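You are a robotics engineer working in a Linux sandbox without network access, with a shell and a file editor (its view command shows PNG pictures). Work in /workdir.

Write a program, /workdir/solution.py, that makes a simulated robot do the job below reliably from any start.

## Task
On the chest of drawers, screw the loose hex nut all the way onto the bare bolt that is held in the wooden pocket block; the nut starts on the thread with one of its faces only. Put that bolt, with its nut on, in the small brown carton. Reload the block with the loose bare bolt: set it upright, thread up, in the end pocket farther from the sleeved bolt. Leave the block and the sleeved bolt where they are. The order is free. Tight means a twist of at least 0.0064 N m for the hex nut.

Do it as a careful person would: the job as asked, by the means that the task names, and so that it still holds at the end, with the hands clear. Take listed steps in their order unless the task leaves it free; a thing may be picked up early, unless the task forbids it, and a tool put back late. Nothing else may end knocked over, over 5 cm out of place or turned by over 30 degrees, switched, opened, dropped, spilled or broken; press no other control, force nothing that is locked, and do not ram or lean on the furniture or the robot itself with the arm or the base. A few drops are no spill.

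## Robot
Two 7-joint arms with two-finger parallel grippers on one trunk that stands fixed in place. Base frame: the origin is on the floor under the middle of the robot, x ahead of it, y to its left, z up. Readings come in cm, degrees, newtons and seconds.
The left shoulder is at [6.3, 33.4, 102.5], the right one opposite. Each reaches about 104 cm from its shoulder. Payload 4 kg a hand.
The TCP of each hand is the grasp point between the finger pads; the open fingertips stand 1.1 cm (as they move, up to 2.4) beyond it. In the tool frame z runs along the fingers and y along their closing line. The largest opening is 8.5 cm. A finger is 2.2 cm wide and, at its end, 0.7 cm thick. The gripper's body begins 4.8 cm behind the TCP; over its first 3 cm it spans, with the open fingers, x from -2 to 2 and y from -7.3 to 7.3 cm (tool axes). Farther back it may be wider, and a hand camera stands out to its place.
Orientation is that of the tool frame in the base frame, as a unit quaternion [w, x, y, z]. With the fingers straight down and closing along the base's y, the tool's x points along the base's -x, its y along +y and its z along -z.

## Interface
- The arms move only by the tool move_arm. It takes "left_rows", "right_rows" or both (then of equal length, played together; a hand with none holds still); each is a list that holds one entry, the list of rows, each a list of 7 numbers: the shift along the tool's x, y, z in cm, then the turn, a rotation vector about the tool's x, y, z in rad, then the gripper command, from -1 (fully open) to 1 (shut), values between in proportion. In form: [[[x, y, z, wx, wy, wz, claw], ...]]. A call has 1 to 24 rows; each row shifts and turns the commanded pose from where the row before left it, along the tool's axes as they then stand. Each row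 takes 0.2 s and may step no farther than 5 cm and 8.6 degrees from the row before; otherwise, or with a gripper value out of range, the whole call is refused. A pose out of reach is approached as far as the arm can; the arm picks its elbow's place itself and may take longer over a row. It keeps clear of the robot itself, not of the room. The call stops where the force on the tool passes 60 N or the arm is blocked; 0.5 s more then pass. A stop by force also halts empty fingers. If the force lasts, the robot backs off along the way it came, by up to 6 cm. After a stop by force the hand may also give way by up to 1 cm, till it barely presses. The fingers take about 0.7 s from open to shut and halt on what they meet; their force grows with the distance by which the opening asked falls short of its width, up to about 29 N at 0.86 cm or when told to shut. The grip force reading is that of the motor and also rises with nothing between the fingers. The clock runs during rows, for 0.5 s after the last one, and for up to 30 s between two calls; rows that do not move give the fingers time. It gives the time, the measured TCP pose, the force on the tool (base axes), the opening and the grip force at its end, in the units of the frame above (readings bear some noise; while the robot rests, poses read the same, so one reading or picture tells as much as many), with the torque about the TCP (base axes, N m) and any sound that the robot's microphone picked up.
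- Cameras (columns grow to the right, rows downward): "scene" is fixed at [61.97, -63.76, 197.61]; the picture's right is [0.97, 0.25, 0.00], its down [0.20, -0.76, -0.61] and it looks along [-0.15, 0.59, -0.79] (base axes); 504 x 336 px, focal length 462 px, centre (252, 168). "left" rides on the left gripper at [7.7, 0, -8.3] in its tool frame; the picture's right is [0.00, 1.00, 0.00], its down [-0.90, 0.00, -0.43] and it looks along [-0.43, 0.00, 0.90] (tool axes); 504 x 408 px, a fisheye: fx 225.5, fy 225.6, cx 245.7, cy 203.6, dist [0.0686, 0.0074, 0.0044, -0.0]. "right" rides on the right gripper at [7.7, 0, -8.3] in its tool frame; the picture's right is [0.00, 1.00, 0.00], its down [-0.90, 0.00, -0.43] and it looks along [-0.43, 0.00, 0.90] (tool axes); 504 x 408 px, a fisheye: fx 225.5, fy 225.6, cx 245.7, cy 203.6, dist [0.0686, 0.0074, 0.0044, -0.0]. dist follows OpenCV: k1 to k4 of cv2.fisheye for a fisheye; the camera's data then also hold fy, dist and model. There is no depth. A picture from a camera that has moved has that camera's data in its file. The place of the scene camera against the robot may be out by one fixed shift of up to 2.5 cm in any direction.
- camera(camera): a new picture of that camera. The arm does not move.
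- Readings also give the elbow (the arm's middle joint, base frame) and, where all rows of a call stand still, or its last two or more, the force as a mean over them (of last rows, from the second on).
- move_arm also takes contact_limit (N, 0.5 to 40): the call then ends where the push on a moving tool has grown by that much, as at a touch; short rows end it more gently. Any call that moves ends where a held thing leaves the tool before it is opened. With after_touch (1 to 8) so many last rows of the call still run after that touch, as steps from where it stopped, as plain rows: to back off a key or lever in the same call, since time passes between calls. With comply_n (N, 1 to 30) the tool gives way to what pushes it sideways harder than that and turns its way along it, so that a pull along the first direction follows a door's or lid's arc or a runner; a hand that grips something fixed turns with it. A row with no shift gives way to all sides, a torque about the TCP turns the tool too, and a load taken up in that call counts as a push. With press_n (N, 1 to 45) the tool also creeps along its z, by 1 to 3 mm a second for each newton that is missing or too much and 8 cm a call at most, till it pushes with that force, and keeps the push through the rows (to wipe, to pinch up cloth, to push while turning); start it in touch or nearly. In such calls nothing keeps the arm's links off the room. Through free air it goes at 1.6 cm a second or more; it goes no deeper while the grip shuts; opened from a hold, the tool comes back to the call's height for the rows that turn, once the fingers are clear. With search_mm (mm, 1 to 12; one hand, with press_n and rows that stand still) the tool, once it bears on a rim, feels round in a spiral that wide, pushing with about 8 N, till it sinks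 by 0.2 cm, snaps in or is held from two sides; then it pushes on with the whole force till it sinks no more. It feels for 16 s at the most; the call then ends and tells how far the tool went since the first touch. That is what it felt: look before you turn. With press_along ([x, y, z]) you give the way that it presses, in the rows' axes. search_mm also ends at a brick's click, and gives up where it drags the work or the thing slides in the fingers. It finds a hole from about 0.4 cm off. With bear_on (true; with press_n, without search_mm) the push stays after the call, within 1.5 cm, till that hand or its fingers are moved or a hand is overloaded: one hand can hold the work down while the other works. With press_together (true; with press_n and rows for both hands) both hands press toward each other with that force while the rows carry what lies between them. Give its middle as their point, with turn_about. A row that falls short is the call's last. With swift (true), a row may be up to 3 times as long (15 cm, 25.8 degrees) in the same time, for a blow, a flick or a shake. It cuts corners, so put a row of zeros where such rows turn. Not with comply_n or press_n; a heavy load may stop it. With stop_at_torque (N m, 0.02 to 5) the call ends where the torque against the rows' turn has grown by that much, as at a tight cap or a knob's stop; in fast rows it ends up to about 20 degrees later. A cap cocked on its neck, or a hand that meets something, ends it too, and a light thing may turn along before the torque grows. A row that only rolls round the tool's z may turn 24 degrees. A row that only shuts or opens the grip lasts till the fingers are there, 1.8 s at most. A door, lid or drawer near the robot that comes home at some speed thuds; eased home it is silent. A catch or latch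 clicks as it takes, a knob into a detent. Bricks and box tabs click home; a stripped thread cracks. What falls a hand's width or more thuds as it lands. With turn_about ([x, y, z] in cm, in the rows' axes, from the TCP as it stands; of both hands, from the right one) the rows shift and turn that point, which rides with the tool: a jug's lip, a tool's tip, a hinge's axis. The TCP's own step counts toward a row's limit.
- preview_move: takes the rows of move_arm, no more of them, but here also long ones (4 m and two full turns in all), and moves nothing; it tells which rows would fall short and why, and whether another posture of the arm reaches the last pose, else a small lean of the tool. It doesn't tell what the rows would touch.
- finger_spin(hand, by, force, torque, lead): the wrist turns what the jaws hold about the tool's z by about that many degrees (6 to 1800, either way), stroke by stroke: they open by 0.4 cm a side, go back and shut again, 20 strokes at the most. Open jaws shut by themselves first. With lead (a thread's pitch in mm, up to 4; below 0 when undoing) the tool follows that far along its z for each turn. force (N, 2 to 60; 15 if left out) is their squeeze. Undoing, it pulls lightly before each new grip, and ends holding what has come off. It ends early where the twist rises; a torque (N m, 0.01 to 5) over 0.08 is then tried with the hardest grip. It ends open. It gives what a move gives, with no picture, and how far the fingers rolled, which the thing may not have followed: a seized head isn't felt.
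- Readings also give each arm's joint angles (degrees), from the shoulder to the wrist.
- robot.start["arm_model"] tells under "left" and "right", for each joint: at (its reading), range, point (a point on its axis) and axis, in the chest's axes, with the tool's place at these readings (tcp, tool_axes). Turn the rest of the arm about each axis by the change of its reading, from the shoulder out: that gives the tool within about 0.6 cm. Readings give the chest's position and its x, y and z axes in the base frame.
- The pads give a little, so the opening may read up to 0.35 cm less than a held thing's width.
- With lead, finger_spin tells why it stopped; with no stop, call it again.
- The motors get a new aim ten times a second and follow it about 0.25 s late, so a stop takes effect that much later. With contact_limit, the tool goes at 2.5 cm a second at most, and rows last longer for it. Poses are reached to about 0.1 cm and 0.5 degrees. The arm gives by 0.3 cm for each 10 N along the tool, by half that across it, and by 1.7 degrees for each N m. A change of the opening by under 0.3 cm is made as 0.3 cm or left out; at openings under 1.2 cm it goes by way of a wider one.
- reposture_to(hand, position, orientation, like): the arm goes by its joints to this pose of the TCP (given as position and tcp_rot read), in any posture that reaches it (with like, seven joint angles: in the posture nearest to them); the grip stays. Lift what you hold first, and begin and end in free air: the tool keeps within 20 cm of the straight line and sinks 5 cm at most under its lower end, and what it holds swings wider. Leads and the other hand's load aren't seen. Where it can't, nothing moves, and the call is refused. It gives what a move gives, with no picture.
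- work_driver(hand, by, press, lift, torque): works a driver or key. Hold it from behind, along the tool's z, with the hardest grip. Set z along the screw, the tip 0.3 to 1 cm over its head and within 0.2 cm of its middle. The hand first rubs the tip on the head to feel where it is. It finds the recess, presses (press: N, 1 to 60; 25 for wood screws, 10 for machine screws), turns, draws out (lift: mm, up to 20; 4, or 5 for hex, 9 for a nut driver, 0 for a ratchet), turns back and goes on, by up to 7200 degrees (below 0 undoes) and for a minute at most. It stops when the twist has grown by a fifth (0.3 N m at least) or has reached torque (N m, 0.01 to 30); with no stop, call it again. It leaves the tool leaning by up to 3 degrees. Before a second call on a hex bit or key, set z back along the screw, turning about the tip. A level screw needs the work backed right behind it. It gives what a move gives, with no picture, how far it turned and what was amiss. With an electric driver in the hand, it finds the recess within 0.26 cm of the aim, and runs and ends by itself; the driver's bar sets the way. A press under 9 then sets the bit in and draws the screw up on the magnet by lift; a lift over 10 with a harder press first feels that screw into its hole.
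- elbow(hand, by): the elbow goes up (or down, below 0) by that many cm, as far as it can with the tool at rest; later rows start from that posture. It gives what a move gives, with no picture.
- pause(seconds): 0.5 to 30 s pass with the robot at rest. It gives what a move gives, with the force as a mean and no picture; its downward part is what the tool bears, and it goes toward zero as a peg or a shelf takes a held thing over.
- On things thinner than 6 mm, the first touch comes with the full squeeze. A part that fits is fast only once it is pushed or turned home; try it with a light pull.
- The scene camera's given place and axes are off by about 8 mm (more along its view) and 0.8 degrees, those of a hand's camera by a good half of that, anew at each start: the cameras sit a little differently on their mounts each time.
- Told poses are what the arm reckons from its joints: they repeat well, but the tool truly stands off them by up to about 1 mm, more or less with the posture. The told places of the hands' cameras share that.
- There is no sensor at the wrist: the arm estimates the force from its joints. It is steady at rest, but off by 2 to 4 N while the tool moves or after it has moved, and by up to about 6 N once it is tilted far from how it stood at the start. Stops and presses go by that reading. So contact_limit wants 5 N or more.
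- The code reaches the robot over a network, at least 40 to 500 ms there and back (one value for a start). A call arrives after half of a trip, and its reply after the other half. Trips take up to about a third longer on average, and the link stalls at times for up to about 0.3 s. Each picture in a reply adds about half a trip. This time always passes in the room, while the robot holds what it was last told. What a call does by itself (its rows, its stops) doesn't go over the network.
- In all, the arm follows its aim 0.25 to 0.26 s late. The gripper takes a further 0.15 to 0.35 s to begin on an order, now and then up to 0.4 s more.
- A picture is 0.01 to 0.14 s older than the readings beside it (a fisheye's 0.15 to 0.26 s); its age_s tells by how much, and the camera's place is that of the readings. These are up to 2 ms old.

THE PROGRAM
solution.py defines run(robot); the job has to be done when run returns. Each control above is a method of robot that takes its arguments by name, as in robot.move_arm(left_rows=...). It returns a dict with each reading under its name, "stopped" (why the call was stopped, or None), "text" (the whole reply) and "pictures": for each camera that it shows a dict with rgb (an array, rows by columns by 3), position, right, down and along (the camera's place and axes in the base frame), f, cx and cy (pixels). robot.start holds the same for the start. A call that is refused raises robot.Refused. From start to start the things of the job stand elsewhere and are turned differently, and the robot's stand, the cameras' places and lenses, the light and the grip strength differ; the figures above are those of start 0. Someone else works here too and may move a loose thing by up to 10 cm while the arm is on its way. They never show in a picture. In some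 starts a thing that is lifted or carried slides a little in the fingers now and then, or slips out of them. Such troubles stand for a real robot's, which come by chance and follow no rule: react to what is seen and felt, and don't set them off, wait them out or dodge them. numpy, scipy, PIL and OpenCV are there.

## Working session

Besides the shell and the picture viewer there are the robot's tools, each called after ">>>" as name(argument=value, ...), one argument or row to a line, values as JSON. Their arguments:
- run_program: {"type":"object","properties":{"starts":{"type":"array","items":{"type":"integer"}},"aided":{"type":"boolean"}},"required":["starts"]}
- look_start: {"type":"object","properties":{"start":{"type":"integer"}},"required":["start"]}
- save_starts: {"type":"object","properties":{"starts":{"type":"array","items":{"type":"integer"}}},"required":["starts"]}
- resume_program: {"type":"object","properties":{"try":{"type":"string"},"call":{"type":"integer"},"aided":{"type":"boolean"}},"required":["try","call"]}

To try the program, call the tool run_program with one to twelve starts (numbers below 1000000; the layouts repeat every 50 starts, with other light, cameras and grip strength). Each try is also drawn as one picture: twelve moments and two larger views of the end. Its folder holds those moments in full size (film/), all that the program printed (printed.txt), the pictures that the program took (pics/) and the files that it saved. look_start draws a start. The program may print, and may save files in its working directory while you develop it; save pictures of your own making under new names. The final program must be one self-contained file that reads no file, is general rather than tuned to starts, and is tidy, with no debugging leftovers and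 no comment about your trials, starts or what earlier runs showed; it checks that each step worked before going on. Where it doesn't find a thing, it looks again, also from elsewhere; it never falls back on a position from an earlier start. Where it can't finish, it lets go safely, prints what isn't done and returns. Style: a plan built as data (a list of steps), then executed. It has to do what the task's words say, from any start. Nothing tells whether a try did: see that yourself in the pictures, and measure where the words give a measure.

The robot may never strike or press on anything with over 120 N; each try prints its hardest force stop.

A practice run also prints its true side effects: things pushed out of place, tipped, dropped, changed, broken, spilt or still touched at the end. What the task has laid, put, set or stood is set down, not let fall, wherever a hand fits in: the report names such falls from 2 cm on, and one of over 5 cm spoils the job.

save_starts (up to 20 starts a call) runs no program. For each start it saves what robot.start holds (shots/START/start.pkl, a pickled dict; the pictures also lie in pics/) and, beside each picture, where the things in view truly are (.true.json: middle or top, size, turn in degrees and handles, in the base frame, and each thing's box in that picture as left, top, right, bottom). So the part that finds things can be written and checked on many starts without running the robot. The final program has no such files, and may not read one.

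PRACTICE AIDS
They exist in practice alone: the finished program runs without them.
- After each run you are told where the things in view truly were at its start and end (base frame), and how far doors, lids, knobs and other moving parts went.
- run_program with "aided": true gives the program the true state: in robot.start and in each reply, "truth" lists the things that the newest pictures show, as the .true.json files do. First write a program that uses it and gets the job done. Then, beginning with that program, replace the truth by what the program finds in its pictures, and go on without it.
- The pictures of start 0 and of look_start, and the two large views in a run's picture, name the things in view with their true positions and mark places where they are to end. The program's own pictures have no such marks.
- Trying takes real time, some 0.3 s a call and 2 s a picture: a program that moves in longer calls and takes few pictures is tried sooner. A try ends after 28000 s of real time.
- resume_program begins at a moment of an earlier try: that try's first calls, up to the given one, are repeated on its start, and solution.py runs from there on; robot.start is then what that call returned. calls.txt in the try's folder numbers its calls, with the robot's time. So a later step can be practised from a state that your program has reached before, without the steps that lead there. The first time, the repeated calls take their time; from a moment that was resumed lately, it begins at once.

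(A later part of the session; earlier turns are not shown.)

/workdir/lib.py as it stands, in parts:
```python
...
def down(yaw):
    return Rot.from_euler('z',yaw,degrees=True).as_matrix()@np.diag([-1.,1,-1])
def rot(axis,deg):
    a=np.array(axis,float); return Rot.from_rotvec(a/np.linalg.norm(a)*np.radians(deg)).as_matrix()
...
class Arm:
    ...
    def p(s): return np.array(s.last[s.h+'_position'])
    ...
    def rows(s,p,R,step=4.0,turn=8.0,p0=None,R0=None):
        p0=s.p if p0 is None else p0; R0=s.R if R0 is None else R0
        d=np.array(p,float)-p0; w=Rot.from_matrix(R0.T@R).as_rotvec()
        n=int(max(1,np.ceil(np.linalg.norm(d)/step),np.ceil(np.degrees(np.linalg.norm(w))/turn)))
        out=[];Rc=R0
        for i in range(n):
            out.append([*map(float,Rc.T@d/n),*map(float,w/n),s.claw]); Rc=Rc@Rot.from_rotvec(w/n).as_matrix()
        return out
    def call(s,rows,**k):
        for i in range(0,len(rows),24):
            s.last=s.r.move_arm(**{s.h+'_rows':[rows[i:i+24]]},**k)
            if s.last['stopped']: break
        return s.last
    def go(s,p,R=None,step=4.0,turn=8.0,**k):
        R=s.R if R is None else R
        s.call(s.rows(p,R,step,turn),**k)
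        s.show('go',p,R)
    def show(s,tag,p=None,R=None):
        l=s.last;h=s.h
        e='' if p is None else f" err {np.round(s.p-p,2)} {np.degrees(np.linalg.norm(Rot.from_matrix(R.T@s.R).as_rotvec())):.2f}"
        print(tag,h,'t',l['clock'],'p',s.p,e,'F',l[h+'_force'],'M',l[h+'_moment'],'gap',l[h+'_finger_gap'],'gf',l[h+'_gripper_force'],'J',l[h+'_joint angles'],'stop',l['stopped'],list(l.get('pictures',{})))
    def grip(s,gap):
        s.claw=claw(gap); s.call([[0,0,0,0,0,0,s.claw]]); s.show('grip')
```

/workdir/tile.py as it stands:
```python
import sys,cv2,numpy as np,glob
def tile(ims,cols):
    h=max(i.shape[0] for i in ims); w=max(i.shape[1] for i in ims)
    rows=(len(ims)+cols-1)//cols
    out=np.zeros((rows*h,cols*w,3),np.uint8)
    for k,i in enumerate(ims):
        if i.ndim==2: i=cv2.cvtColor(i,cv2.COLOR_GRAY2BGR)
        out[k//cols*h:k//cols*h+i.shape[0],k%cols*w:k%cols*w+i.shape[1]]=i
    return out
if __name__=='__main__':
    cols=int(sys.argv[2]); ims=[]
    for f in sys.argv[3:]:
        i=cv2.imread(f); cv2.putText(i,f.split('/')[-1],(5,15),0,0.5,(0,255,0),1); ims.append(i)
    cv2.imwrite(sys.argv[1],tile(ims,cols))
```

View /workdir/v/a.png

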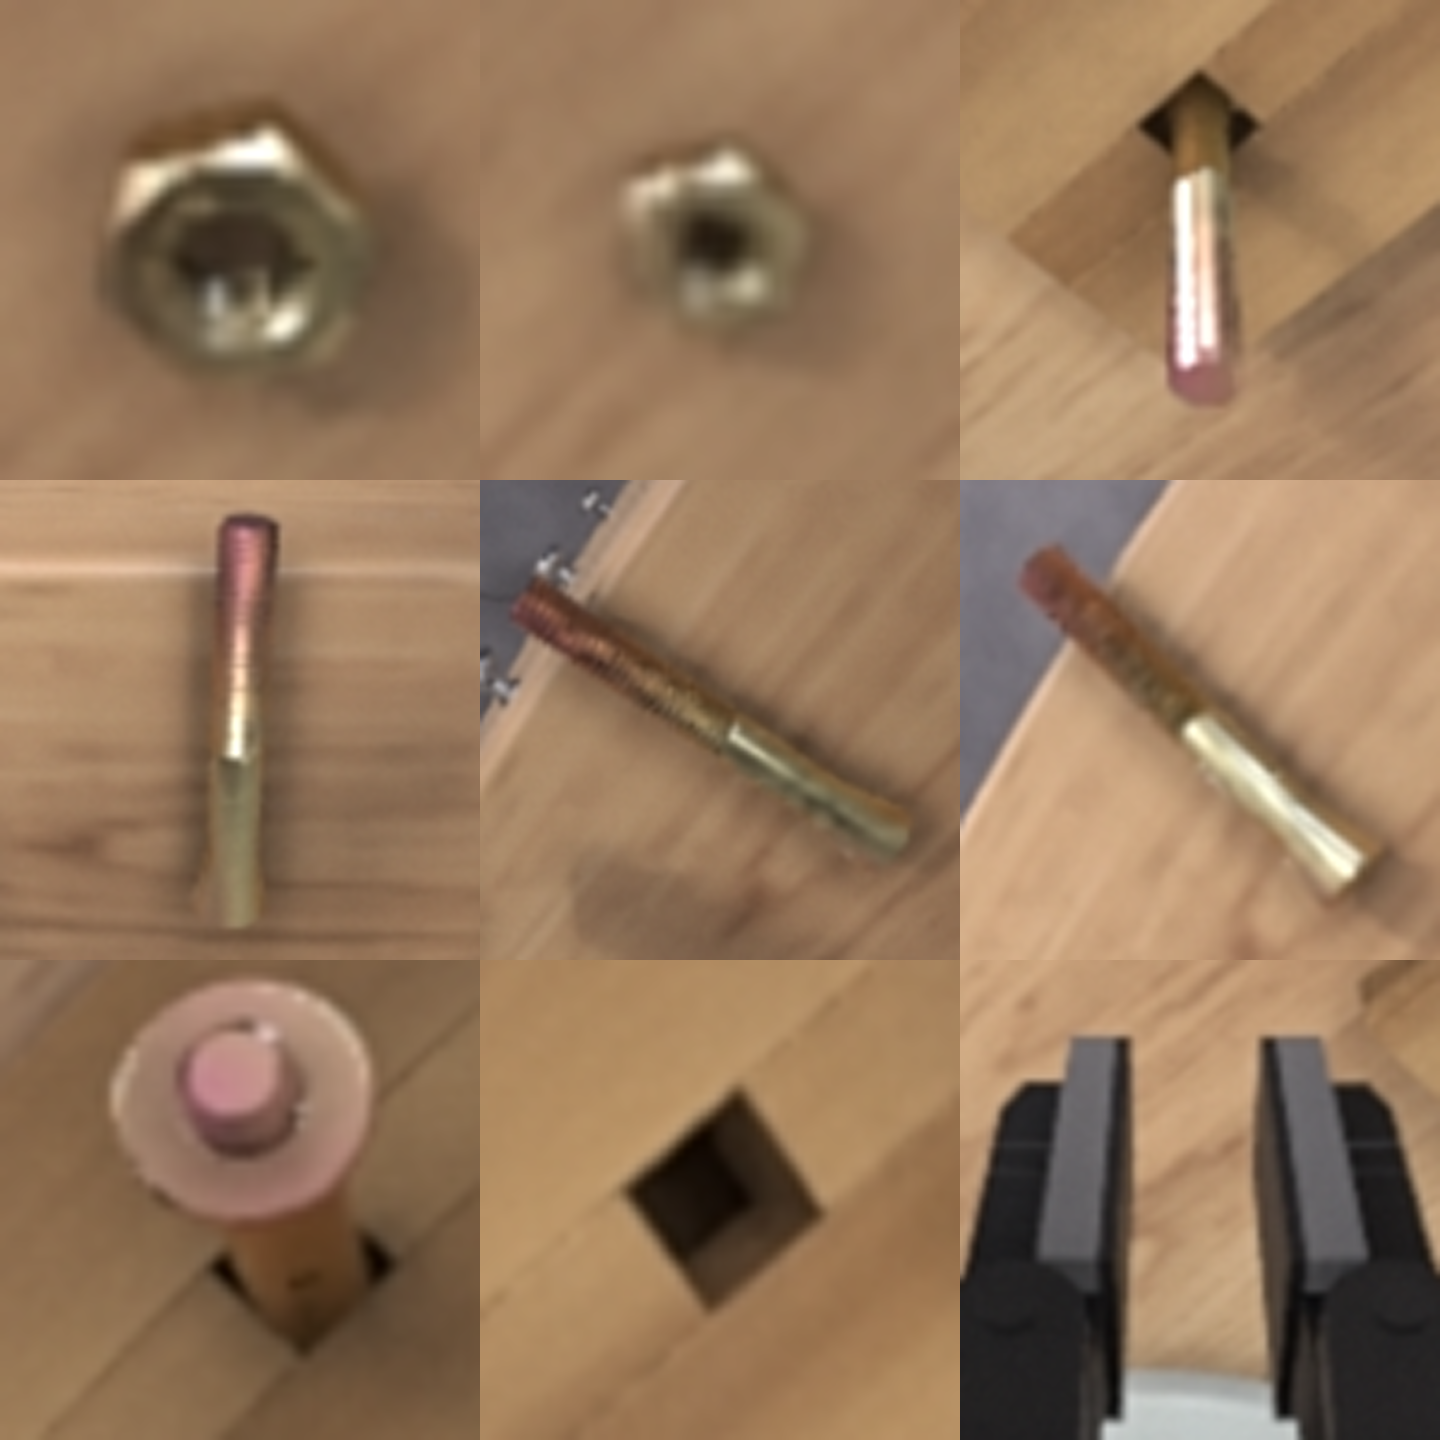

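```bash
cd /workdir && cat >> lib.py <<'E'
def tr(robot,cam='right',names=('hex nut','cone bolt','pocket block')):
    r=robot.camera(camera=cam)
    print('  truth',[(t['name'],t['centre'],t.get('yaw'),t.get('tilt')) for t in r.get('truth',[]) if t['name'] in names or 'nut' in t['name']])
    return r
def extra(r):
    return [l for l in r['text'].split('\n') if not l.startswith(('left','right_','chest','clock','right joints'))]
E
cat > solution.py <<'E'
import sys
sys.path.insert(0,'/workdir')
from lib import *
def run(robot):
    T=robot.start['truth']
    a=Arm(robot,'right'); b=Arm(robot,'left')
    nut=np.array([t for t in T if t['name']=='hex nut'][0]['centre'])
    B=np.array([t for t in T if t['name']=='cone bolt' and t['tilt']<45][0]['centre'])
    b.go([35,30,122],down(0))
    R=down(-15)
    a.go([nut[0],nut[1],108],R)
    a.grip(2.4)
    a.go([nut[0],nut[1],99],R); tr(robot)
    a.go([nut[0],nut[1],96.5],R,step=0.15,contact_limit=6); print(extra(a.last))
    z=a.p[2]; tr(robot)
    a.go([nut[0],nut[1],z+0.25],R)
    a.grip(0); tr(robot)
    a.go([nut[0],nut[1],108],R); tr(robot)
    a.go([B[0],B[1],107],R); tr(robot)
    a.go([B[0],B[1],105.6],R); tr(robot)
    a.go([B[0],B[1],104],R,step=0.1,contact_limit=6); print(extra(a.last)); tr(robot)
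    for i in range(3):
        a.last=robot.finger_spin(hand='right',by=180,lead=1.25); a.show('spin'); print(extra(a.last)); tr(robot)
E
```

```text
(no output)
```

>>> run_program(
  starts=[4],
  aided=true,
)

```text
start 4: the program ran to its end; ended at 78 s after 24 calls; force stops 0; side effects: none; picture: runs/006_start4/film.png
truly, at the start (base frame, cm): cone bolt middle [57.6, -11.0, 99.4], turned 135.0 degrees; small carton middle [50.3, 28.4, 97.5], turned 36.0 degrees; cone bolt middle [51.9, -20.1, 95.5], turned -45.0 degrees; first pocket of the block top [57.6, -11.0, 96.2], turned 135.0 degrees; flat washer middle [47.0, -0.4, 102.1], turned -165.0 degrees; expansion sleeve middle [47.0, -0.4, 99.5], turned -165.0 degrees; pocket block middle [48.8, -2.1, 96.2], turned 135.0 degrees; hex nut middle [59.4, 1.4, 95.3], turned 45.0 degrees; desk fan plug middle [76.9, 13.3, 109.0], turned -45.0 degrees
truly, at the end (base frame, cm): cone bolt middle [57.6, -11.1, 99.4], turned -151.0 degrees; small carton middle [50.3, 28.4, 97.5], turned 36.0 degrees; cone bolt middle [51.9, -20.1, 95.5], turned -45.0 degrees; first pocket of the block top [57.6, -11.0, 96.2], turned 135.0 degrees; hex nut middle [57.6, -11.1, 102.8], turned -135.0 degrees; flat washer middle [47.0, -0.4, 102.0], turned -165.0 degrees; pocket block middle [48.8, -2.2, 96.2], turned 135.0 degrees; expansion sleeve middle [47.0, -0.4, 99.5], turned -165.0 degrees; sleeved and washered bolt middle [47.0, -0.4, 99.4], turned -165.0 degrees; top chest drawer middle [60.7, -10.1, 81.0], slid to 0.0 (shut 0.0, open 34.3); desk fan cord middle [79.6, 0.6, 96.7]; desk fan middle [82.4, -20.9, 114.9], turned -55.0 degrees; desk fan vanes middle [79.0, -23.3, 121.5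], turned to 0.0 degrees (shut 0.0, open 180.0); desk fan plug middle [76.9, 13.3, 109.0], turned -45.0 degrees
truly, parts that move: top chest drawer slides from 0 (shut) to 343 (open) mm: 0 at the start, 0 to 0 on the way, 0 at the end; desk fan speed dial turns from 0 (shut) to 120 (open) degrees: 0 at the start, 0 to 0 on the way, 0 at the end; desk fan vanes turns from 0 (shut) to 180 (open) degrees: 0 at the start, 0 to 0 on the way, 0 at the end; second chest drawer slides from 0 (shut) to 343 (open) mm: 0 at the start, 0 to 0 on the way, 0 at the end
1.1, 0.7, 92.9, 141.6] stop None []
  truth [('cone bolt', [57.6, -11.0, 99.4], 135.0, 0), ('cone bolt', [51.9, -20.1, 95.5], -45.0, 92), ('hex nut', [57.6, -10.9, 104.8], 45.0, 1), ('pocket block', [48.8, -2.1, 96.2], 135.0, 0)]
go right t 24.0 p [ 57.65 -11.06 105.53]  err [ 0.05 -0.06 -0.07] 0.48 F [-0.3, 0.2, -0.8] M [-0.03, -0.06, 0.01] gap 1.36 gf 39.9 J [22.7, 35.7, 0.1, 54.5, -0.4, 89.5, 142.3] stop None []
  truth [('cone bolt', [57.6, -11.0, 99.4], 135.0, 0), ('cone bolt', [51.9, -20.1, 95.5], -45.0, 92), ('hex nut', [57.6, -11.0, 103.2], 45.0, 1), ('pocket block', [48.8, -2.1, 96.2], 135.0, 0)]
go right t 27.2 p [ 57.6  -10.97 105.25]  err [0.   0.03 1.25] 0.26 F [0.8, 0.5, -0.1] M [-0.08, 0.08, -0.09] gap 1.36 gf 39.6 J [23.2, 35.8, 0.1, 55.0, 0.1, 89.1, 141.9] stop stopped in row 9 (right hand): the force on the tool changed by as much as was asked; the commanded pose now lies on the row's line, as far along as the tool got []
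["stopped in row 9 (right hand): the force on the tool changed by as much as was asked; the commanded pose now lies on the row's line, as far along as the tool got"]
  truth [('cone bolt', [57.6, -11.0, 99.5], 135.0, 1), ('cone bolt', [51.9, -20.1, 95.5], -45.0, 92), ('hex nut', [57.6, -11.0, 102.9], 45.0, 1), ('pocket block', [48.8, -2.1, 96.2], 135.0, 0)]
spin right t 37.2 p [ 57.61 -11.06 105.15]  F [-0.1, 0.8, 0.4] M [-0.04, 0.02, -0.16] gap 2.2 gf 0.1 J [31.1, 36.1, 17.7, 55.4, -10.1, 89.8, -31.8] stop None []
['fingers rolled: 180.0', 'strokes: 2']
  truth [('cone bolt', [57.6, -11.0, 99.4], 50.0, 0), ('cone bolt', [51.9, -20.1, 95.5], -45.0, 92), ('hex nut', [57.6, -11.0, 102.9], -135.0, 0), ('pocket block', [48.8, -2.1, 96.2], 135.0, 0)]
spin right t 57.0 p [ 57.6  -11.11 105.11]  F [0.7, 0.1, -1.3] M [-0.02, 0.15, -0.04] gap 2.2 gf 0.1 J [29.0, 36.1, 13.4, 55.1, -7.9, 89.9, -33.1] stop None []
['fingers rolled: 180.0', 'strokes: 3']
  truth [('cone bolt', [57.6, -11.0, 99.4], -73.0, 0), ('cone bolt', [51.9, -20.1, 95.5], -45.0, 92), ('hex nut', [57.6, -11.0, 102.9], 45.0, 0), ('pocket block', [48.8, -2.1, 96.2], 135.0, 0)]
spin right t 76.7 p [ 57.58 -11.1  105.1 ]  F [0.6, -0.1, -1.6] M [0.0, 0.07, -0.09] gap 2.2 gf 0.0 J [27.5, 35.8, 10.3, 55.4, -6.2, 89.4, -34.2] stop None []
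['fingers rolled: 180.0', 'strokes: 3']
  truth [('cone bolt', [57.6, -11.1, 99.4], -151.0, 0), ('cone bolt', [51.9, -20.1, 95.5], -45.0, 92), ('hex nut', [57.6, -11.1, 102.8], -135.0, 0), ('pocket block', [48.8, -2.2, 96.2], 135.0, 0)]
```

```bash
cd /workdir && cut -c1-250 runs/006_start4/printed.txt | head -22; cat runs/006_start4/calls.txt | tr '\n' ';'; python3 -c "
import cv2,numpy as np,glob
from tile import tile
fs=[f for f in sorted(glob.glob('runs/006_start4/pics/*_right.png'))][1:]
ims=[]
for f in fs:
    i=cv2.resize(cv2.imread(f)[180:320,180:320],(380,380),interpolation=cv2.INTER_CUBIC); cv2.putText(i,f[-13:-10],(5,15),0,0.5,(0,255,0),1); ims.append(i)
cv2.imwrite('v/a.png',tile(ims,4))
"
```

```text
go left t 2.0 p [ 34.96  30.03 122.08]  err [-0.04  0.03  0.08] 0.16 F [1.0, -0.9, 1.7] M [0.27, 0.13, -0.27] gap 8.53 gf 0.0 J [16.7, -1.9, 10.6, 76.2, 0.2, 105.6, 173.9] stop None []
go right t 4.8 p [ 59.42   1.43 108.13]  err [0.02 0.03 0.13] 0.26 F [-0.6, -0.4, -0.2] M [0.1, 0.01, -0.02] gap 8.53 gf 0.0 J [32.6, 56.4, 0.0, 8.6, -0.3, 114.9, 132.4] stop None []
grip right t 6.7 p [ 59.39   1.44 108.01]  F [-1.3, -0.6, -0.8] M [0.16, -0.05, -0.02] gap 2.39 gf 0.0 J [32.6, 56.2, 0.0, 9.1, -0.2, 114.7, 132.5] stop None []
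go right t 8.2 p [59.45  1.33 99.06]  err [ 0.05 -0.07  0.06] 0.35 F [0.0, -0.3, -1.8] M [0.05, -0.01, -0.13] gap 2.39 gf 0.0 J [33.2, 49.4, 1.5, 40.3, -0.9, 90.1, 132.8] stop None []
  truth [('cone bolt', [57.6, -11.0, 99.4], 135.0, 0), ('cone bolt', [51.9, -20.1, 95.5], -45.0, 92), ('hex nut', [59.4, 1.4, 95.3], 45.0, 0), ('pocket block', [48.8, -2.1, 96.2], 135.0, 0)]
go right t 13.0 p [59.41  1.33 97.32]  err [ 0.01 -0.07  0.82] 0.24 F [0.4, -0.8, -0.5] M [0.19, 0.04, -0.1] gap 2.37 gf 0.2 J [33.1, 49.5, 1.2, 43.1, -0.7, 87.2, 132.8] stop stopped in row 17 (right hand): the force on the tool changed by as much as
["stopped in row 17 (right hand): the force on the tool changed by as much as was asked; the commanded pose now lies on the row's line, as far along as the tool got"]
  truth [('cone bolt', [57.6, -11.0, 99.4], 135.0, 0), ('cone bolt', [51.9, -20.1, 95.5], -45.0, 92), ('hex nut', [59.4, 1.4, 95.3], 45.0, 0), ('pocket block', [48.8, -2.1, 96.2], 135.0, 0)]
go right t 14.6 p [59.45  1.47 97.52]  err [ 0.05  0.07 -0.05] 0.46 F [0.5, 0.0, -1.4] M [0.11, 0.07, -0.19] gap 2.39 gf 0.0 J [32.9, 50.3, 1.0, 41.2, -1.1, 88.9, 132.9] stop None []
grip right t 16.1 p [59.48  1.48 97.63]  F [0.6, -0.3, -1.8] M [0.15, 0.04, -0.19] gap 1.36 gf 40.3 J [32.9, 50.3, 1.0, 41.1, -1.1, 89.0, 132.8] stop None []
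  truth [('cone bolt', [57.6, -11.0, 99.4], 135.0, 0), ('cone bolt', [51.9, -20.1, 95.5], -45.0, 92), ('hex nut', [59.4, 1.5, 95.3], 45.0, 0), ('pocket block', [48.8, -2.1, 96.2], 135.0, 0)]
go right t 18.4 p [ 59.3    1.36 107.99]  err [-0.1  -0.04 -0.01] 0.17 F [1.3, -0.3, -0.4] M [-0.01, 0.31, 0.02] gap 1.36 gf 39.8 J [32.8, 54.8, 0.9, 12.3, -0.8, 112.8, 132.5] stop None []
  truth [('cone bolt', [57.6, -11.0, 99.4], 135.0, 0), ('cone bolt', [51.9, -20.1, 95.5], -45.0, 92), ('hex nut', [59.3, 1.4, 105.7], 45.0, 1), ('pocket block', [48.8, -2.1, 96.2], 135.0, 0)]
go right t 21.6 p [ 57.58 -10.95 107.06]  err [-0.02  0.05  0.06] 0.37 F [1.9, 0.1, 0.2] M [0.09, 0.28, -0.06] gap 1.36 gf 39.9 J [22.8, 36.1, -0.8, 51.1, 0.7, 92.9, 141.6] stop None []
  truth [('cone bolt', [57.6, -11.0, 99.4], 135.0, 0), ('cone bolt', [51.9, -20.1, 95.5], -45.0, 92), ('hex nut', [57.6, -10.9, 104.8], 45.0, 1), ('pocket block', [48.8, -2.1, 96.2], 135.0, 0)]
go right t 24.0 p [ 57.65 -11.06 105.53]  err [ 0.05 -0.06 -0.07] 0.48 F [-0.3, 0.2, -0.8] M [-0.03, -0.06, 0.01] gap 1.36 gf 39.9 J [22.7, 35.7, 0.1, 54.5, -0.4, 89.5, 142.3] stop None []
  truth [('cone bolt', [57.6, -11.0, 99.4], 135.0, 0), ('cone bolt', [51.9, -20.1, 95.5], -45.0, 92), ('hex nut', [57.6, -11.0, 103.2], 45.0, 1), ('pocket block', [48.8, -2.1, 96.2], 135.0, 0)]
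go right t 27.2 p [ 57.6  -10.97 105.25]  err [0.   0.03 1.25] 0.26 F [0.8, 0.5, -0.1] M [-0.08, 0.08, -0.09] gap 1.36 gf 39.6 J [23.2, 35.8, 0.1, 55.0, 0.1, 89.1, 141.9] stop stopped in row 9 (right hand): the force on the tool changed by as much as
["stopped in row 9 (right hand): the force on the tool changed by as much as was asked; the commanded pose now lies on the row's line, as far along as the tool got"]
  truth [('cone bolt', [57.6, -11.0, 99.5], 135.0, 1), ('cone bolt', [51.9, -20.1, 95.5], -45.0, 92), ('hex nut', [57.6, -11.0, 102.9], 45.0, 1), ('pocket block', [48.8, -2.1, 96.2], 135.0, 0)]
spin right t 37.2 p [ 57.61 -11.06 105.15]  F [-0.1, 0.8, 0.4] M [-0.04, 0.02, -0.16] gap 2.2 gf 0.1 J [31.1, 36.1, 17.7, 55.4, -10.1, 89.8, -31.8] stop None []
['fingers rolled: 180.0', 'strokes: 2']
1 2.0 s move_arm;2 4.8 s move_arm;3 6.7 s move_arm;4 8.2 s move_arm;5 8.6 s camera;6 13.0 s move_arm;7 13.4 s camera;8 14.6 s move_arm;9 16.1 s move_arm;10 16.5 s camera;11 18.4 s move_arm;12 18.7 s camera;13 21.6 s move_arm;14 22.0 s camera;15 24.0 s move_arm;16 24.5 s camera;17 27.2 s move_arm;18 27.6 s camera;19 37.2 s finger_spin;20 37.6 s camera;21 57.0 s finger_spin;22 57.3 s camera;23 76.7 s finger_spin;24 77.1 s camera;
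```

View /workdir/v/a.png

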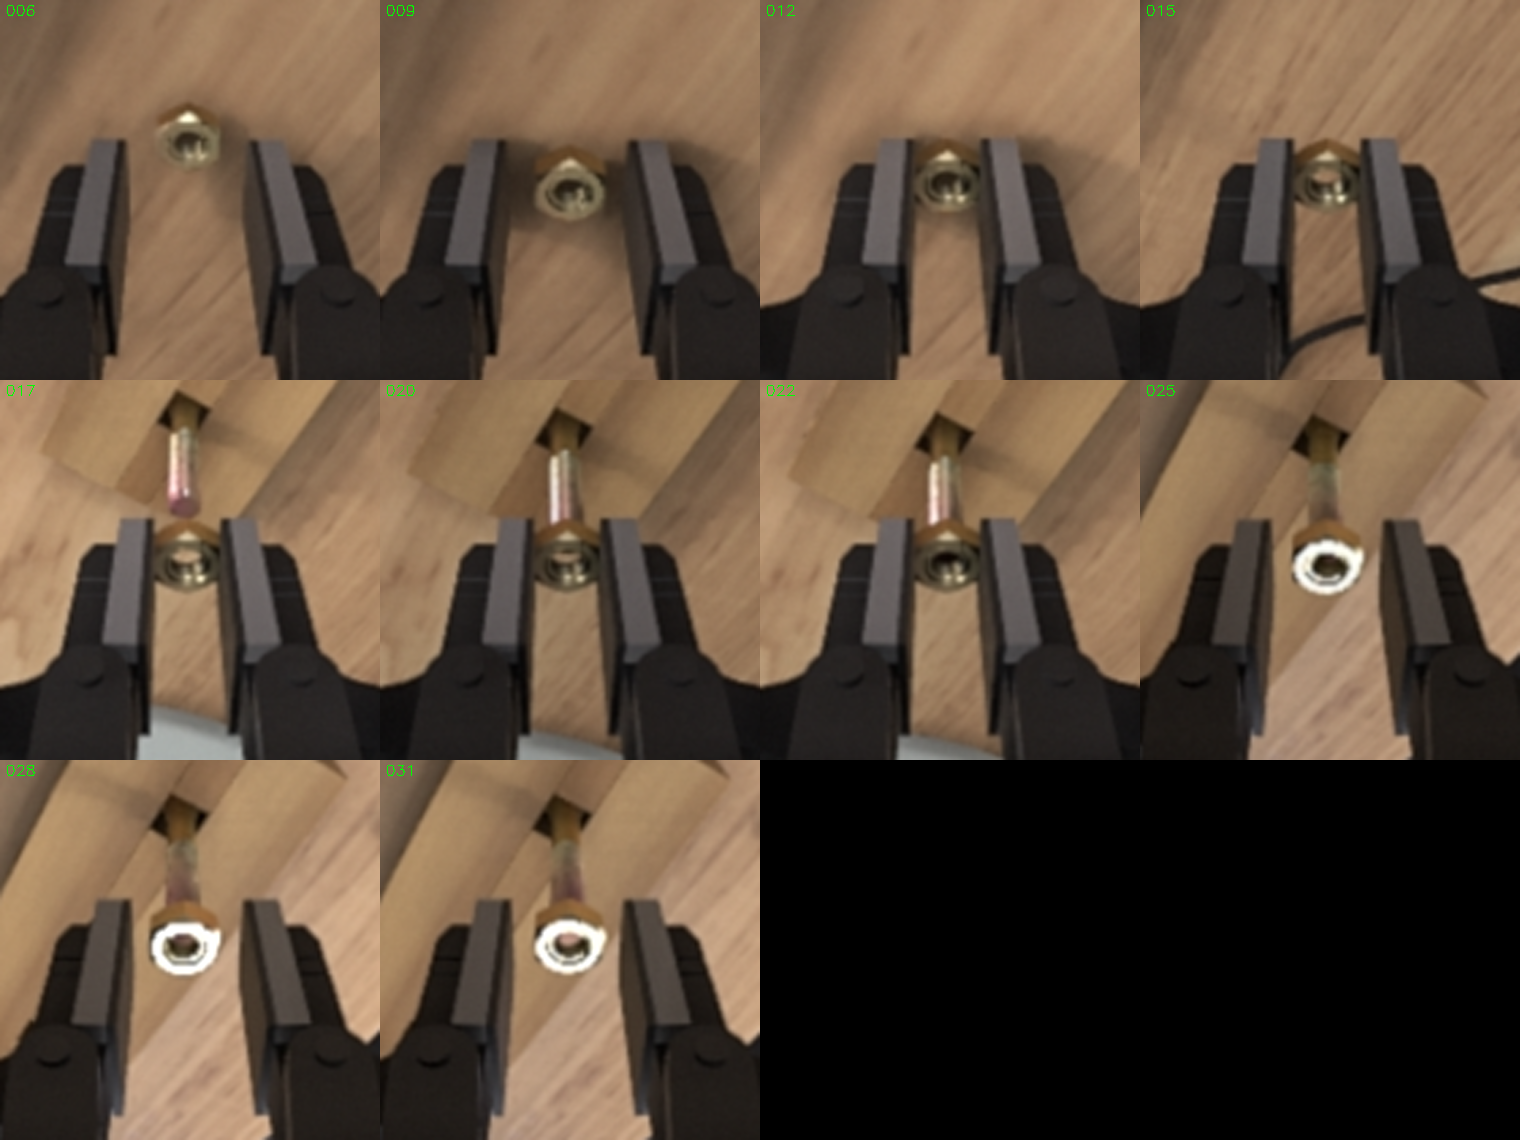

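```bash
cd /workdir && cat > solution.py <<'E'
import sys
sys.path.insert(0,'/workdir')
from lib import *
def run(robot):
    a=Arm(robot,'right')
    for i in range(8):
        a.last=robot.finger_spin(hand='right',by=720,lead=1.25); a.show('spin'); print(extra(a.last)); tr(robot,names=('hex nut','cone bolt'))
E
```

```text
(no output)
```

>>> resume_program(
  try="006_start4",
  call=23,
  aided=true,
)

```text
start 4: the program ran to its end; ended at 382 s after 16 calls; force stops 0; side effects: none; picture: runs/007_start4/film.png
truly, at the start (base frame, cm): cone bolt middle [57.6, -11.0, 99.4], turned 135.0 degrees; small carton middle [50.3, 28.4, 97.5], turned 36.0 degrees; cone bolt middle [51.9, -20.1, 95.5], turned -45.0 degrees; first pocket of the block top [57.6, -11.0, 96.2], turned 135.0 degrees; flat washer middle [47.0, -0.4, 102.1], turned -165.0 degrees; expansion sleeve middle [47.0, -0.4, 99.5], turned -165.0 degrees; pocket block middle [48.8, -2.1, 96.2], turned 135.0 degrees; hex nut middle [59.4, 1.4, 95.3], turned 45.0 degrees; desk fan plug middle [76.9, 13.3, 109.0], turned -45.0 degrees
truly, at the end (base frame, cm): cone bolt middle [57.5, -10.4, 99.5], turned 169.0 degrees; small carton middle [50.3, 28.4, 97.5], turned 36.0 degrees; cone bolt middle [51.9, -20.1, 95.5], turned -45.0 degrees; first pocket of the block top [57.1, -11.2, 96.2], turned 134.0 degrees; hex nut middle [58.0, -9.5, 102.3], turned -137.0 degrees; flat washer middle [46.7, -0.4, 102.0], turned -166.0 degrees; pocket block middle [48.4, -2.2, 96.2], turned 134.0 degrees; expansion sleeve middle [46.7, -0.4, 99.5], turned -166.0 degrees; top chest drawer middle [60.7, -10.1, 81.0], slid to 0.0 (shut 0.0, open 34.3); desk fan cord middle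 [79.6, 0.6, 96.7]; desk fan middle [82.4, -20.9, 114.9], turned -55.0 degrees; desk fan vanes middle [79.0, -23.3, 121.5], turned to 0.0 degrees (shut 0.0, open 180.0); desk fan plug middle [76.9, 13.3, 109.0], turned -45.0 degrees
truly, parts that move: top chest drawer slides from 0 (shut) to 343 (open) mm: 0 at the start, 0 to 0 on the way, 0 at the end; desk fan speed dial turns from 0 (shut) to 120 (open) degrees: 0 at the start, 0 to 0 on the way, 0 at the end; desk fan vanes turns from 0 (shut) to 180 (open) degrees: 0 at the start, 0 to 0 on the way, 0 at the end; second chest drawer slides from 0 (shut) to 343 (open) mm: 0 at the start, 0 to 0 on the way, 0 at the end
top None []
['fingers rolled: 720.0', 'strokes: 6']
  truth [('cone bolt', [57.2, -11.2, 99.4], 72.0, 0), ('cone bolt', [51.9, -20.1, 95.5], -45.0, 92), ('hex nut', [57.2, -11.2, 102.5], -135.0, 0)]
spin right t 253.3 p [ 57.33 -11.26 104.98]  F [0.9, 0.1, -0.4] M [0.03, 0.17, -0.13] gap 2.24 gf 0.1 J [23.1, 35.7, 1.8, 55.5, -2.1, 89.3, -36.9] stop None []
['fingers rolled: 720.0', 'strokes: 6']
  truth [('cone bolt', [57.2, -11.2, 99.4], 171.0, 0), ('cone bolt', [51.9, -20.1, 95.5], -45.0, 92), ('hex nut', [57.2, -11.2, 102.5], -135.0, 0)]
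spin right t 312.8 p [ 57.35 -11.27 104.99]  F [0.1, 0.3, -1.5] M [0.03, 0.07, -0.11] gap 2.16 gf 0.0 J [22.8, 36.5, 1.6, 54.2, -2.2, 90.7, -36.9] stop None []
['fingers rolled: 720.0', 'strokes: 6']
  truth [('cone bolt', [57.2, -11.2, 99.4], 171.0, 0), ('cone bolt', [51.9, -20.1, 95.5], -45.0, 92), ('hex nut', [57.2, -11.2, 102.5], -135.0, 0)]
spin right t 372.3 p [ 57.35 -11.33 105.05]  F [1.1, 1.0, 0.3] M [0.01, 0.16, 0.01] gap 2.11 gf 0.1 J [22.5, 36.2, 1.5, 54.6, -2.6, 90.3, -37.2] stop None []
['fingers rolled: 720.0', 'strokes: 6']
  truth [('cone bolt', [57.1, -11.2, 99.4], 171.0, 0), ('cone bolt', [51.9, -20.1, 95.5], -45.0, 92), ('hex nut', [57.1, -11.2, 102.5], -135.0, 0)]
spin right t 375.2 p [ 57.33 -11.34 105.28]  F [0.8, 1.2, -0.8] M [-0.13, -0.02, -0.09] gap 0.0 gf 28.1 J [22.5, 36.1, 1.5, 54.3, -2.6, 90.6, -37.2] stop the grip shut on nothing []
['fingers rolled: 0.0', 'strokes: 0', 'stopped: the grip shut on nothing']
  truth [('cone bolt', [57.5, -10.4, 99.5], 169.0, 19), ('cone bolt', [51.9, -20.1, 95.5], -45.0, 92), ('hex nut', [58.0, -9.5, 102.3], -137.0, 19)]
spin right t 378.2 p [ 57.34 -11.34 105.26]  F [0.8, 1.2, -0.8] M [-0.12, 0.0, -0.11] gap 0.0 gf 28.7 J [22.5, 36.2, 1.5, 54.3, -2.6, 90.6, -37.2] stop the jaws are shut, and hold nothing []
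['fingers rolled: 0.0', 'strokes: 0', 'stopped: the jaws are shut, and hold nothing']
  truth [('cone bolt', [57.5, -10.4, 99.5], 169.0, 19), ('cone bolt', [51.9, -20.1, 95.5], -45.0, 92), ('hex nut', [58.0, -9.5, 102.3], -137.0, 19)]
spin right t 381.1 p [ 57.34 -11.34 105.26]  F [0.8, 1.1, -0.7] M [-0.1, -0.01, -0.09] gap 0.0 gf 28.9 J [22.5, 36.2, 1.5, 54.3, -2.6, 90.6, -37.2] stop the jaws are shut, and hold nothing []
['fingers rolled: 0.0', 'strokes: 0', 'stopped: the jaws are shut, and hold nothing']
  truth [('cone bolt', [57.5, -10.4, 99.5], 169.0, 19), ('cone bolt', [51.9, -20.1, 95.5], -45.0, 92), ('hex nut', [58.0, -9.5, 102.3], -137.0, 19)]
```

```bash
cd /workdir && cut -c1-250 runs/007_start4/printed.txt | head -12
```

```text
spin right t 135.6 p [ 57.5  -11.05 105.  ]  F [0.3, 0.4, -1.3] M [0.04, 0.04, 0.05] gap 2.2 gf 0.0 J [24.5, 36.4, 4.0, 54.2, -2.9, 90.3, -36.2] stop None []
['fingers rolled: 720.0', 'strokes: 6']
  truth [('cone bolt', [57.5, -11.0, 99.4], -52.0, 0), ('cone bolt', [51.9, -20.1, 95.5], -45.0, 92), ('hex nut', [57.5, -11.0, 102.7], -135.0, 0)]
spin right t 194.5 p [ 57.36 -11.17 104.94]  F [-0.9, -0.2, -1.3] M [0.04, -0.09, -0.16] gap 2.2 gf 0.0 J [23.6, 36.2, 2.4, 54.8, -2.0, 90.0, -36.8] stop None []
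['fingers rolled: 720.0', 'strokes: 6']
  truth [('cone bolt', [57.2, -11.2, 99.4], 72.0, 0), ('cone bolt', [51.9, -20.1, 95.5], -45.0, 92), ('hex nut', [57.2, -11.2, 102.5], -135.0, 0)]
spin right t 253.3 p [ 57.33 -11.26 104.98]  F [0.9, 0.1, -0.4] M [0.03, 0.17, -0.13] gap 2.24 gf 0.1 J [23.1, 35.7, 1.8, 55.5, -2.1, 89.3, -36.9] stop None []
['fingers rolled: 720.0', 'strokes: 6']
  truth [('cone bolt', [57.2, -11.2, 99.4], 171.0, 0), ('cone bolt', [51.9, -20.1, 95.5], -45.0, 92), ('hex nut', [57.2, -11.2, 102.5], -135.0, 0)]
spin right t 312.8 p [ 57.35 -11.27 104.99]  F [0.1, 0.3, -1.5] M [0.03, 0.07, -0.11] gap 2.16 gf 0.0 J [22.8, 36.5, 1.6, 54.2, -2.2, 90.7, -36.9] stop None []
['fingers rolled: 720.0', 'strokes: 6']
  truth [('cone bolt', [57.2, -11.2, 99.4], 171.0, 0), ('cone bolt', [51.9, -20.1, 95.5], -45.0, 92), ('hex nut', [57.2, -11.2, 102.5], -135.0, 0)]
```

View /workdir/runs/007_start4/film.png

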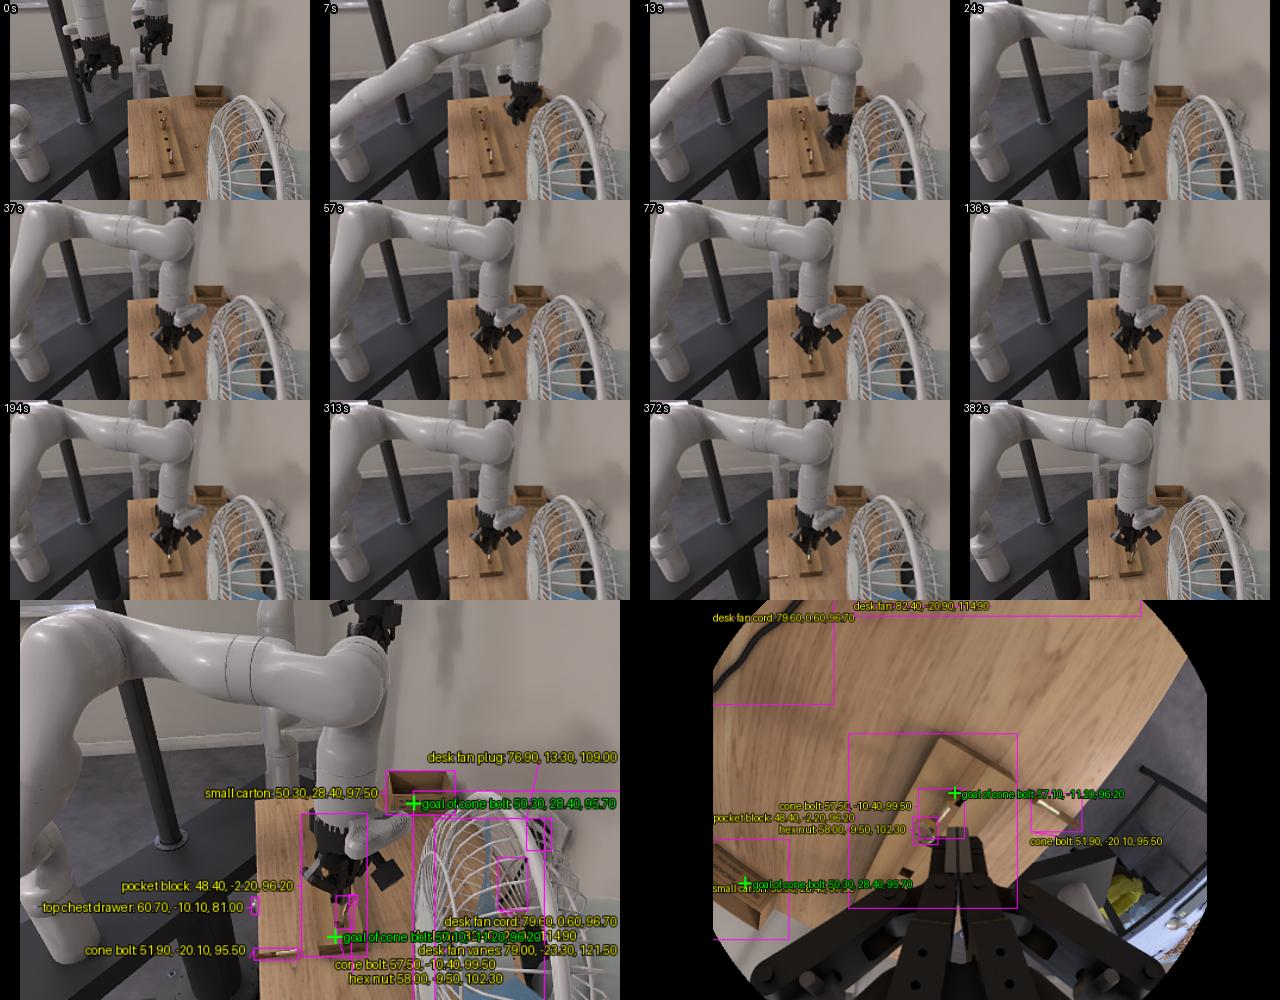

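```bash
cd /workdir && cat > solution.py <<'E'
import sys
sys.path.insert(0,'/workdir')
from lib import *
def run(robot):
    a=Arm(robot,'right')
    cp,cR=a.p,a.R
    def rep(tag):
        print(tag,'t',a.last['clock'],'err',np.round(a.p-cp,2),np.round(np.degrees(Rot.from_matrix(a.R@cR.T).as_rotvec()),2),'F',a.last['right_force'],'M',a.last['right_moment'],a.last['right_joint angles'],a.last['right_elbow'])
    def go(p,R,**k):
        nonlocal cp,cR
        a.call(a.rows(p,R,p0=cp,R0=cR,**k)); cp,cR=np.array(p,float),R; rep('go')
        for i in range(2):
            a.last=robot.pause(seconds=0.5); rep('   pause')
        a.call([[0,0,0,0,0,0,a.claw]]*2); rep('   zero')
    def tilt(yaw,t): return down(yaw)@rot([0,1,0],t)
    print(tilt(0,25)[:,2])
    go([50,-15,115],down(0))
    go([55,-11,108],tilt(20,25))
    go([55.1,-11,108],tilt(20,25))
    go([55.2,-11,108],tilt(20,25))
    go([55.2,-11.1,108],tilt(20,25))
    go([55.2,-11.1,107.9],tilt(20,25))
    go([55.2,-11.1,107.9],tilt(70,25))
    go([55.2,-11.1,107.9],tilt(-40,25))
    go([55.2,-11.1,107.9],tilt(20,25))
    go([55.2,-11.1,107.9],tilt(20,-25))
    go([50,-15,115],down(0))
    print(a.last['text'])
E
```

```text
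(no output)
```

>>> run_program(
  starts=[3],
  aided=true,
)

```text
start 3: the program ran to its end; ended at 59 s after 44 calls; force stops 0; side effects: none; picture: runs/008_start3/film.png
truly, at the start (base frame, cm): cone bolt middle [71.8, -10.9, 99.4], turned 135.0 degrees; small carton middle [63.6, 24.7, 97.5], turned -15.0 degrees; cone bolt middle [66.0, -20.1, 95.5], turned -45.0 degrees; first pocket of the block top [71.8, -10.9, 96.2], turned 135.0 degrees; expansion sleeve middle [61.2, -0.3, 99.5], turned -165.0 degrees; pocket block middle [62.9, -2.1, 96.2], turned 135.0 degrees
truly, at the end (base frame, cm): cone bolt middle [71.8, -10.9, 99.4], turned 135.0 degrees; small carton middle [63.6, 24.7, 97.5], turned -15.0 degrees; cone bolt middle [66.0, -20.1, 95.5], turned -45.0 degrees; first pocket of the block top [71.8, -10.9, 96.2], turned 135.0 degrees; flat washer middle [61.2, -0.3, 102.1], turned -165.0 degrees; expansion sleeve middle [61.2, -0.3, 99.5], turned -165.0 degrees; sleeved and washered bolt middle [61.2, -0.3, 99.4], turned -165.0 degrees; pocket block middle [62.9, -2.1, 96.2], turned 135.0 degrees; hex nut middle [73.5, 1.4, 95.3], turned 45.0 degrees
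truly, parts that move: top chest drawer slides from 0 (shut) to 343 (open) mm: 0 at the start, 0 to 0 on the way, 0 at the end; desk fan vanes turns from 0 (shut) to 180 (open) degrees: 0 at the start, 0 to 0 on the way, 0 at the end; desk fan speed dial turns from 0 (shut) to 120 (open) degrees: 0 at the start, 0 to 0 on the way, 0 at the end
 [-2.22 -1.77  2.71] [  5.74  -9.59 -47.28] F [-0.6, 0.6, -0.2] M [-0.1, -0.03, -0.06] [10.9, 34.3, -7.2, 50.7, -11.7, 102.4, 135.0] [29.3, -29.09, 137.31]
   zero t 47.8 err [-2.22 -1.77  2.71] [  5.74  -9.59 -47.28] F [-0.6, 0.6, -0.2] M [-0.09, -0.02, -0.07] [10.9, 34.3, -7.2, 50.7, -11.7, 102.4, 135.0] [29.3, -29.09, 137.31]
go t 49.9 err [-2.21 -1.71  2.62] [  5.74  -9.75 -47.08] F [0.1, -0.3, 1.2] M [0.06, 0.01, 0.0] [38.8, 12.5, -1.6, 91.4, 34.0, 60.8, 98.3] [13.41, -27.71, 143.58]
   pause t 51.1 err [-2.2  -1.72  2.58] [  5.6   -9.66 -47.12] F [0.0, -0.2, 1.0] M [0.06, 0.0, -0.02] [38.7, 12.6, -1.6, 91.3, 33.9, 60.9, 98.3] [13.5, -27.7, 143.49]
   pause t 52.4 err [-2.21 -1.72  2.59] [  5.6   -9.66 -47.12] F [-0.1, -0.2, 1.0] M [0.06, 0.0, -0.01] [38.7, 12.6, -1.6, 91.3, 33.9, 60.9, 98.3] [13.5, -27.7, 143.49]
   zero t 53.5 err [-2.21 -1.72  2.58] [  5.6   -9.66 -47.12] F [-0.1, -0.1, 1.1] M [0.05, -0.02, -0.03] [38.7, 12.6, -1.6, 91.3, 33.9, 60.9, 98.3] [13.5, -27.7, 143.49]
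go t 55.1 err [-4.61  3.18  1.37] [  5.79  -9.69 -47.26] F [0.4, 0.9, 0.1] M [-0.14, -0.01, -0.11] [30.0, 10.9, -1.5, 73.7, 4.7, 85.3, 101.2] [13.21, -29.49, 143.81]
   pause t 56.3 err [-4.61  3.18  1.36] [  5.91  -9.57 -47.26] F [0.3, 1.3, 0.0] M [-0.19, 0.0, -0.14] [29.9, 11.0, -1.5, 73.6, 4.6, 85.4, 101.3] [13.21, -29.49, 143.81]
   pause t 57.6 err [-4.62  3.17  1.37] [  5.91  -9.57 -47.26] F [0.3, 1.2, 0.0] M [-0.19, 0.0, -0.13] [29.9, 11.0, -1.5, 73.6, 4.6, 85.4, 101.3] [13.21, -29.49, 143.81]
   zero t 58.7 err [-4.62  3.17  1.37] [  5.91  -9.57 -47.26] F [0.3, 1.3, 0.0] M [-0.19, 0.01, -0.15] [29.9, 11.0, -1.5, 73.6, 4.6, 85.4, 101.3] [13.21, -29.49, 143.81]
clock: 58.7
left_position: [34.95, 13.88, 123.02]
left_tcp_rot: [0.0, 0.0, 1.0, 0.0]
left_force: [0.3, -1.3, -1.1]
left_mean force: [0.29, -1.51, -1.01]
left_moment: [0.23, 0.09, 0.05]
left_finger_gap: 8.52
left_gripper_force: 0.1
left_joint angles: [32.8, 6.5, -0.5, 65.5, 0.1, 107.9, 146.7]
left_elbow: [10.29, 30.91, 144.29]
right_position: [45.38, -11.83, 116.37]
right_tcp_rot: [0.081, 0.4, 0.911, 0.05]
right_force: [0.3, 1.3, 0.0]
right_mean force: [0.32, 1.22, -0.01]
right_moment: [-0.19, 0.01, -0.15]
right_finger_gap: 8.52
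right_gripper_force: 0.0
right_joint angles: [29.9, 11.0, -1.5, 73.6, 4.6, 85.4, 101.3]
right_elbow: [13.21, -29.49, 143.81]
right joints allow a turn about the tool's z of: [280.0, -80.0]
chest position: [0.01, 0.0, 102.48]
chest axes: [[1.0, 0.0, 0.0], [0.0, 1.0, 0.0], [0.0, 0.0, 1.0]]
```

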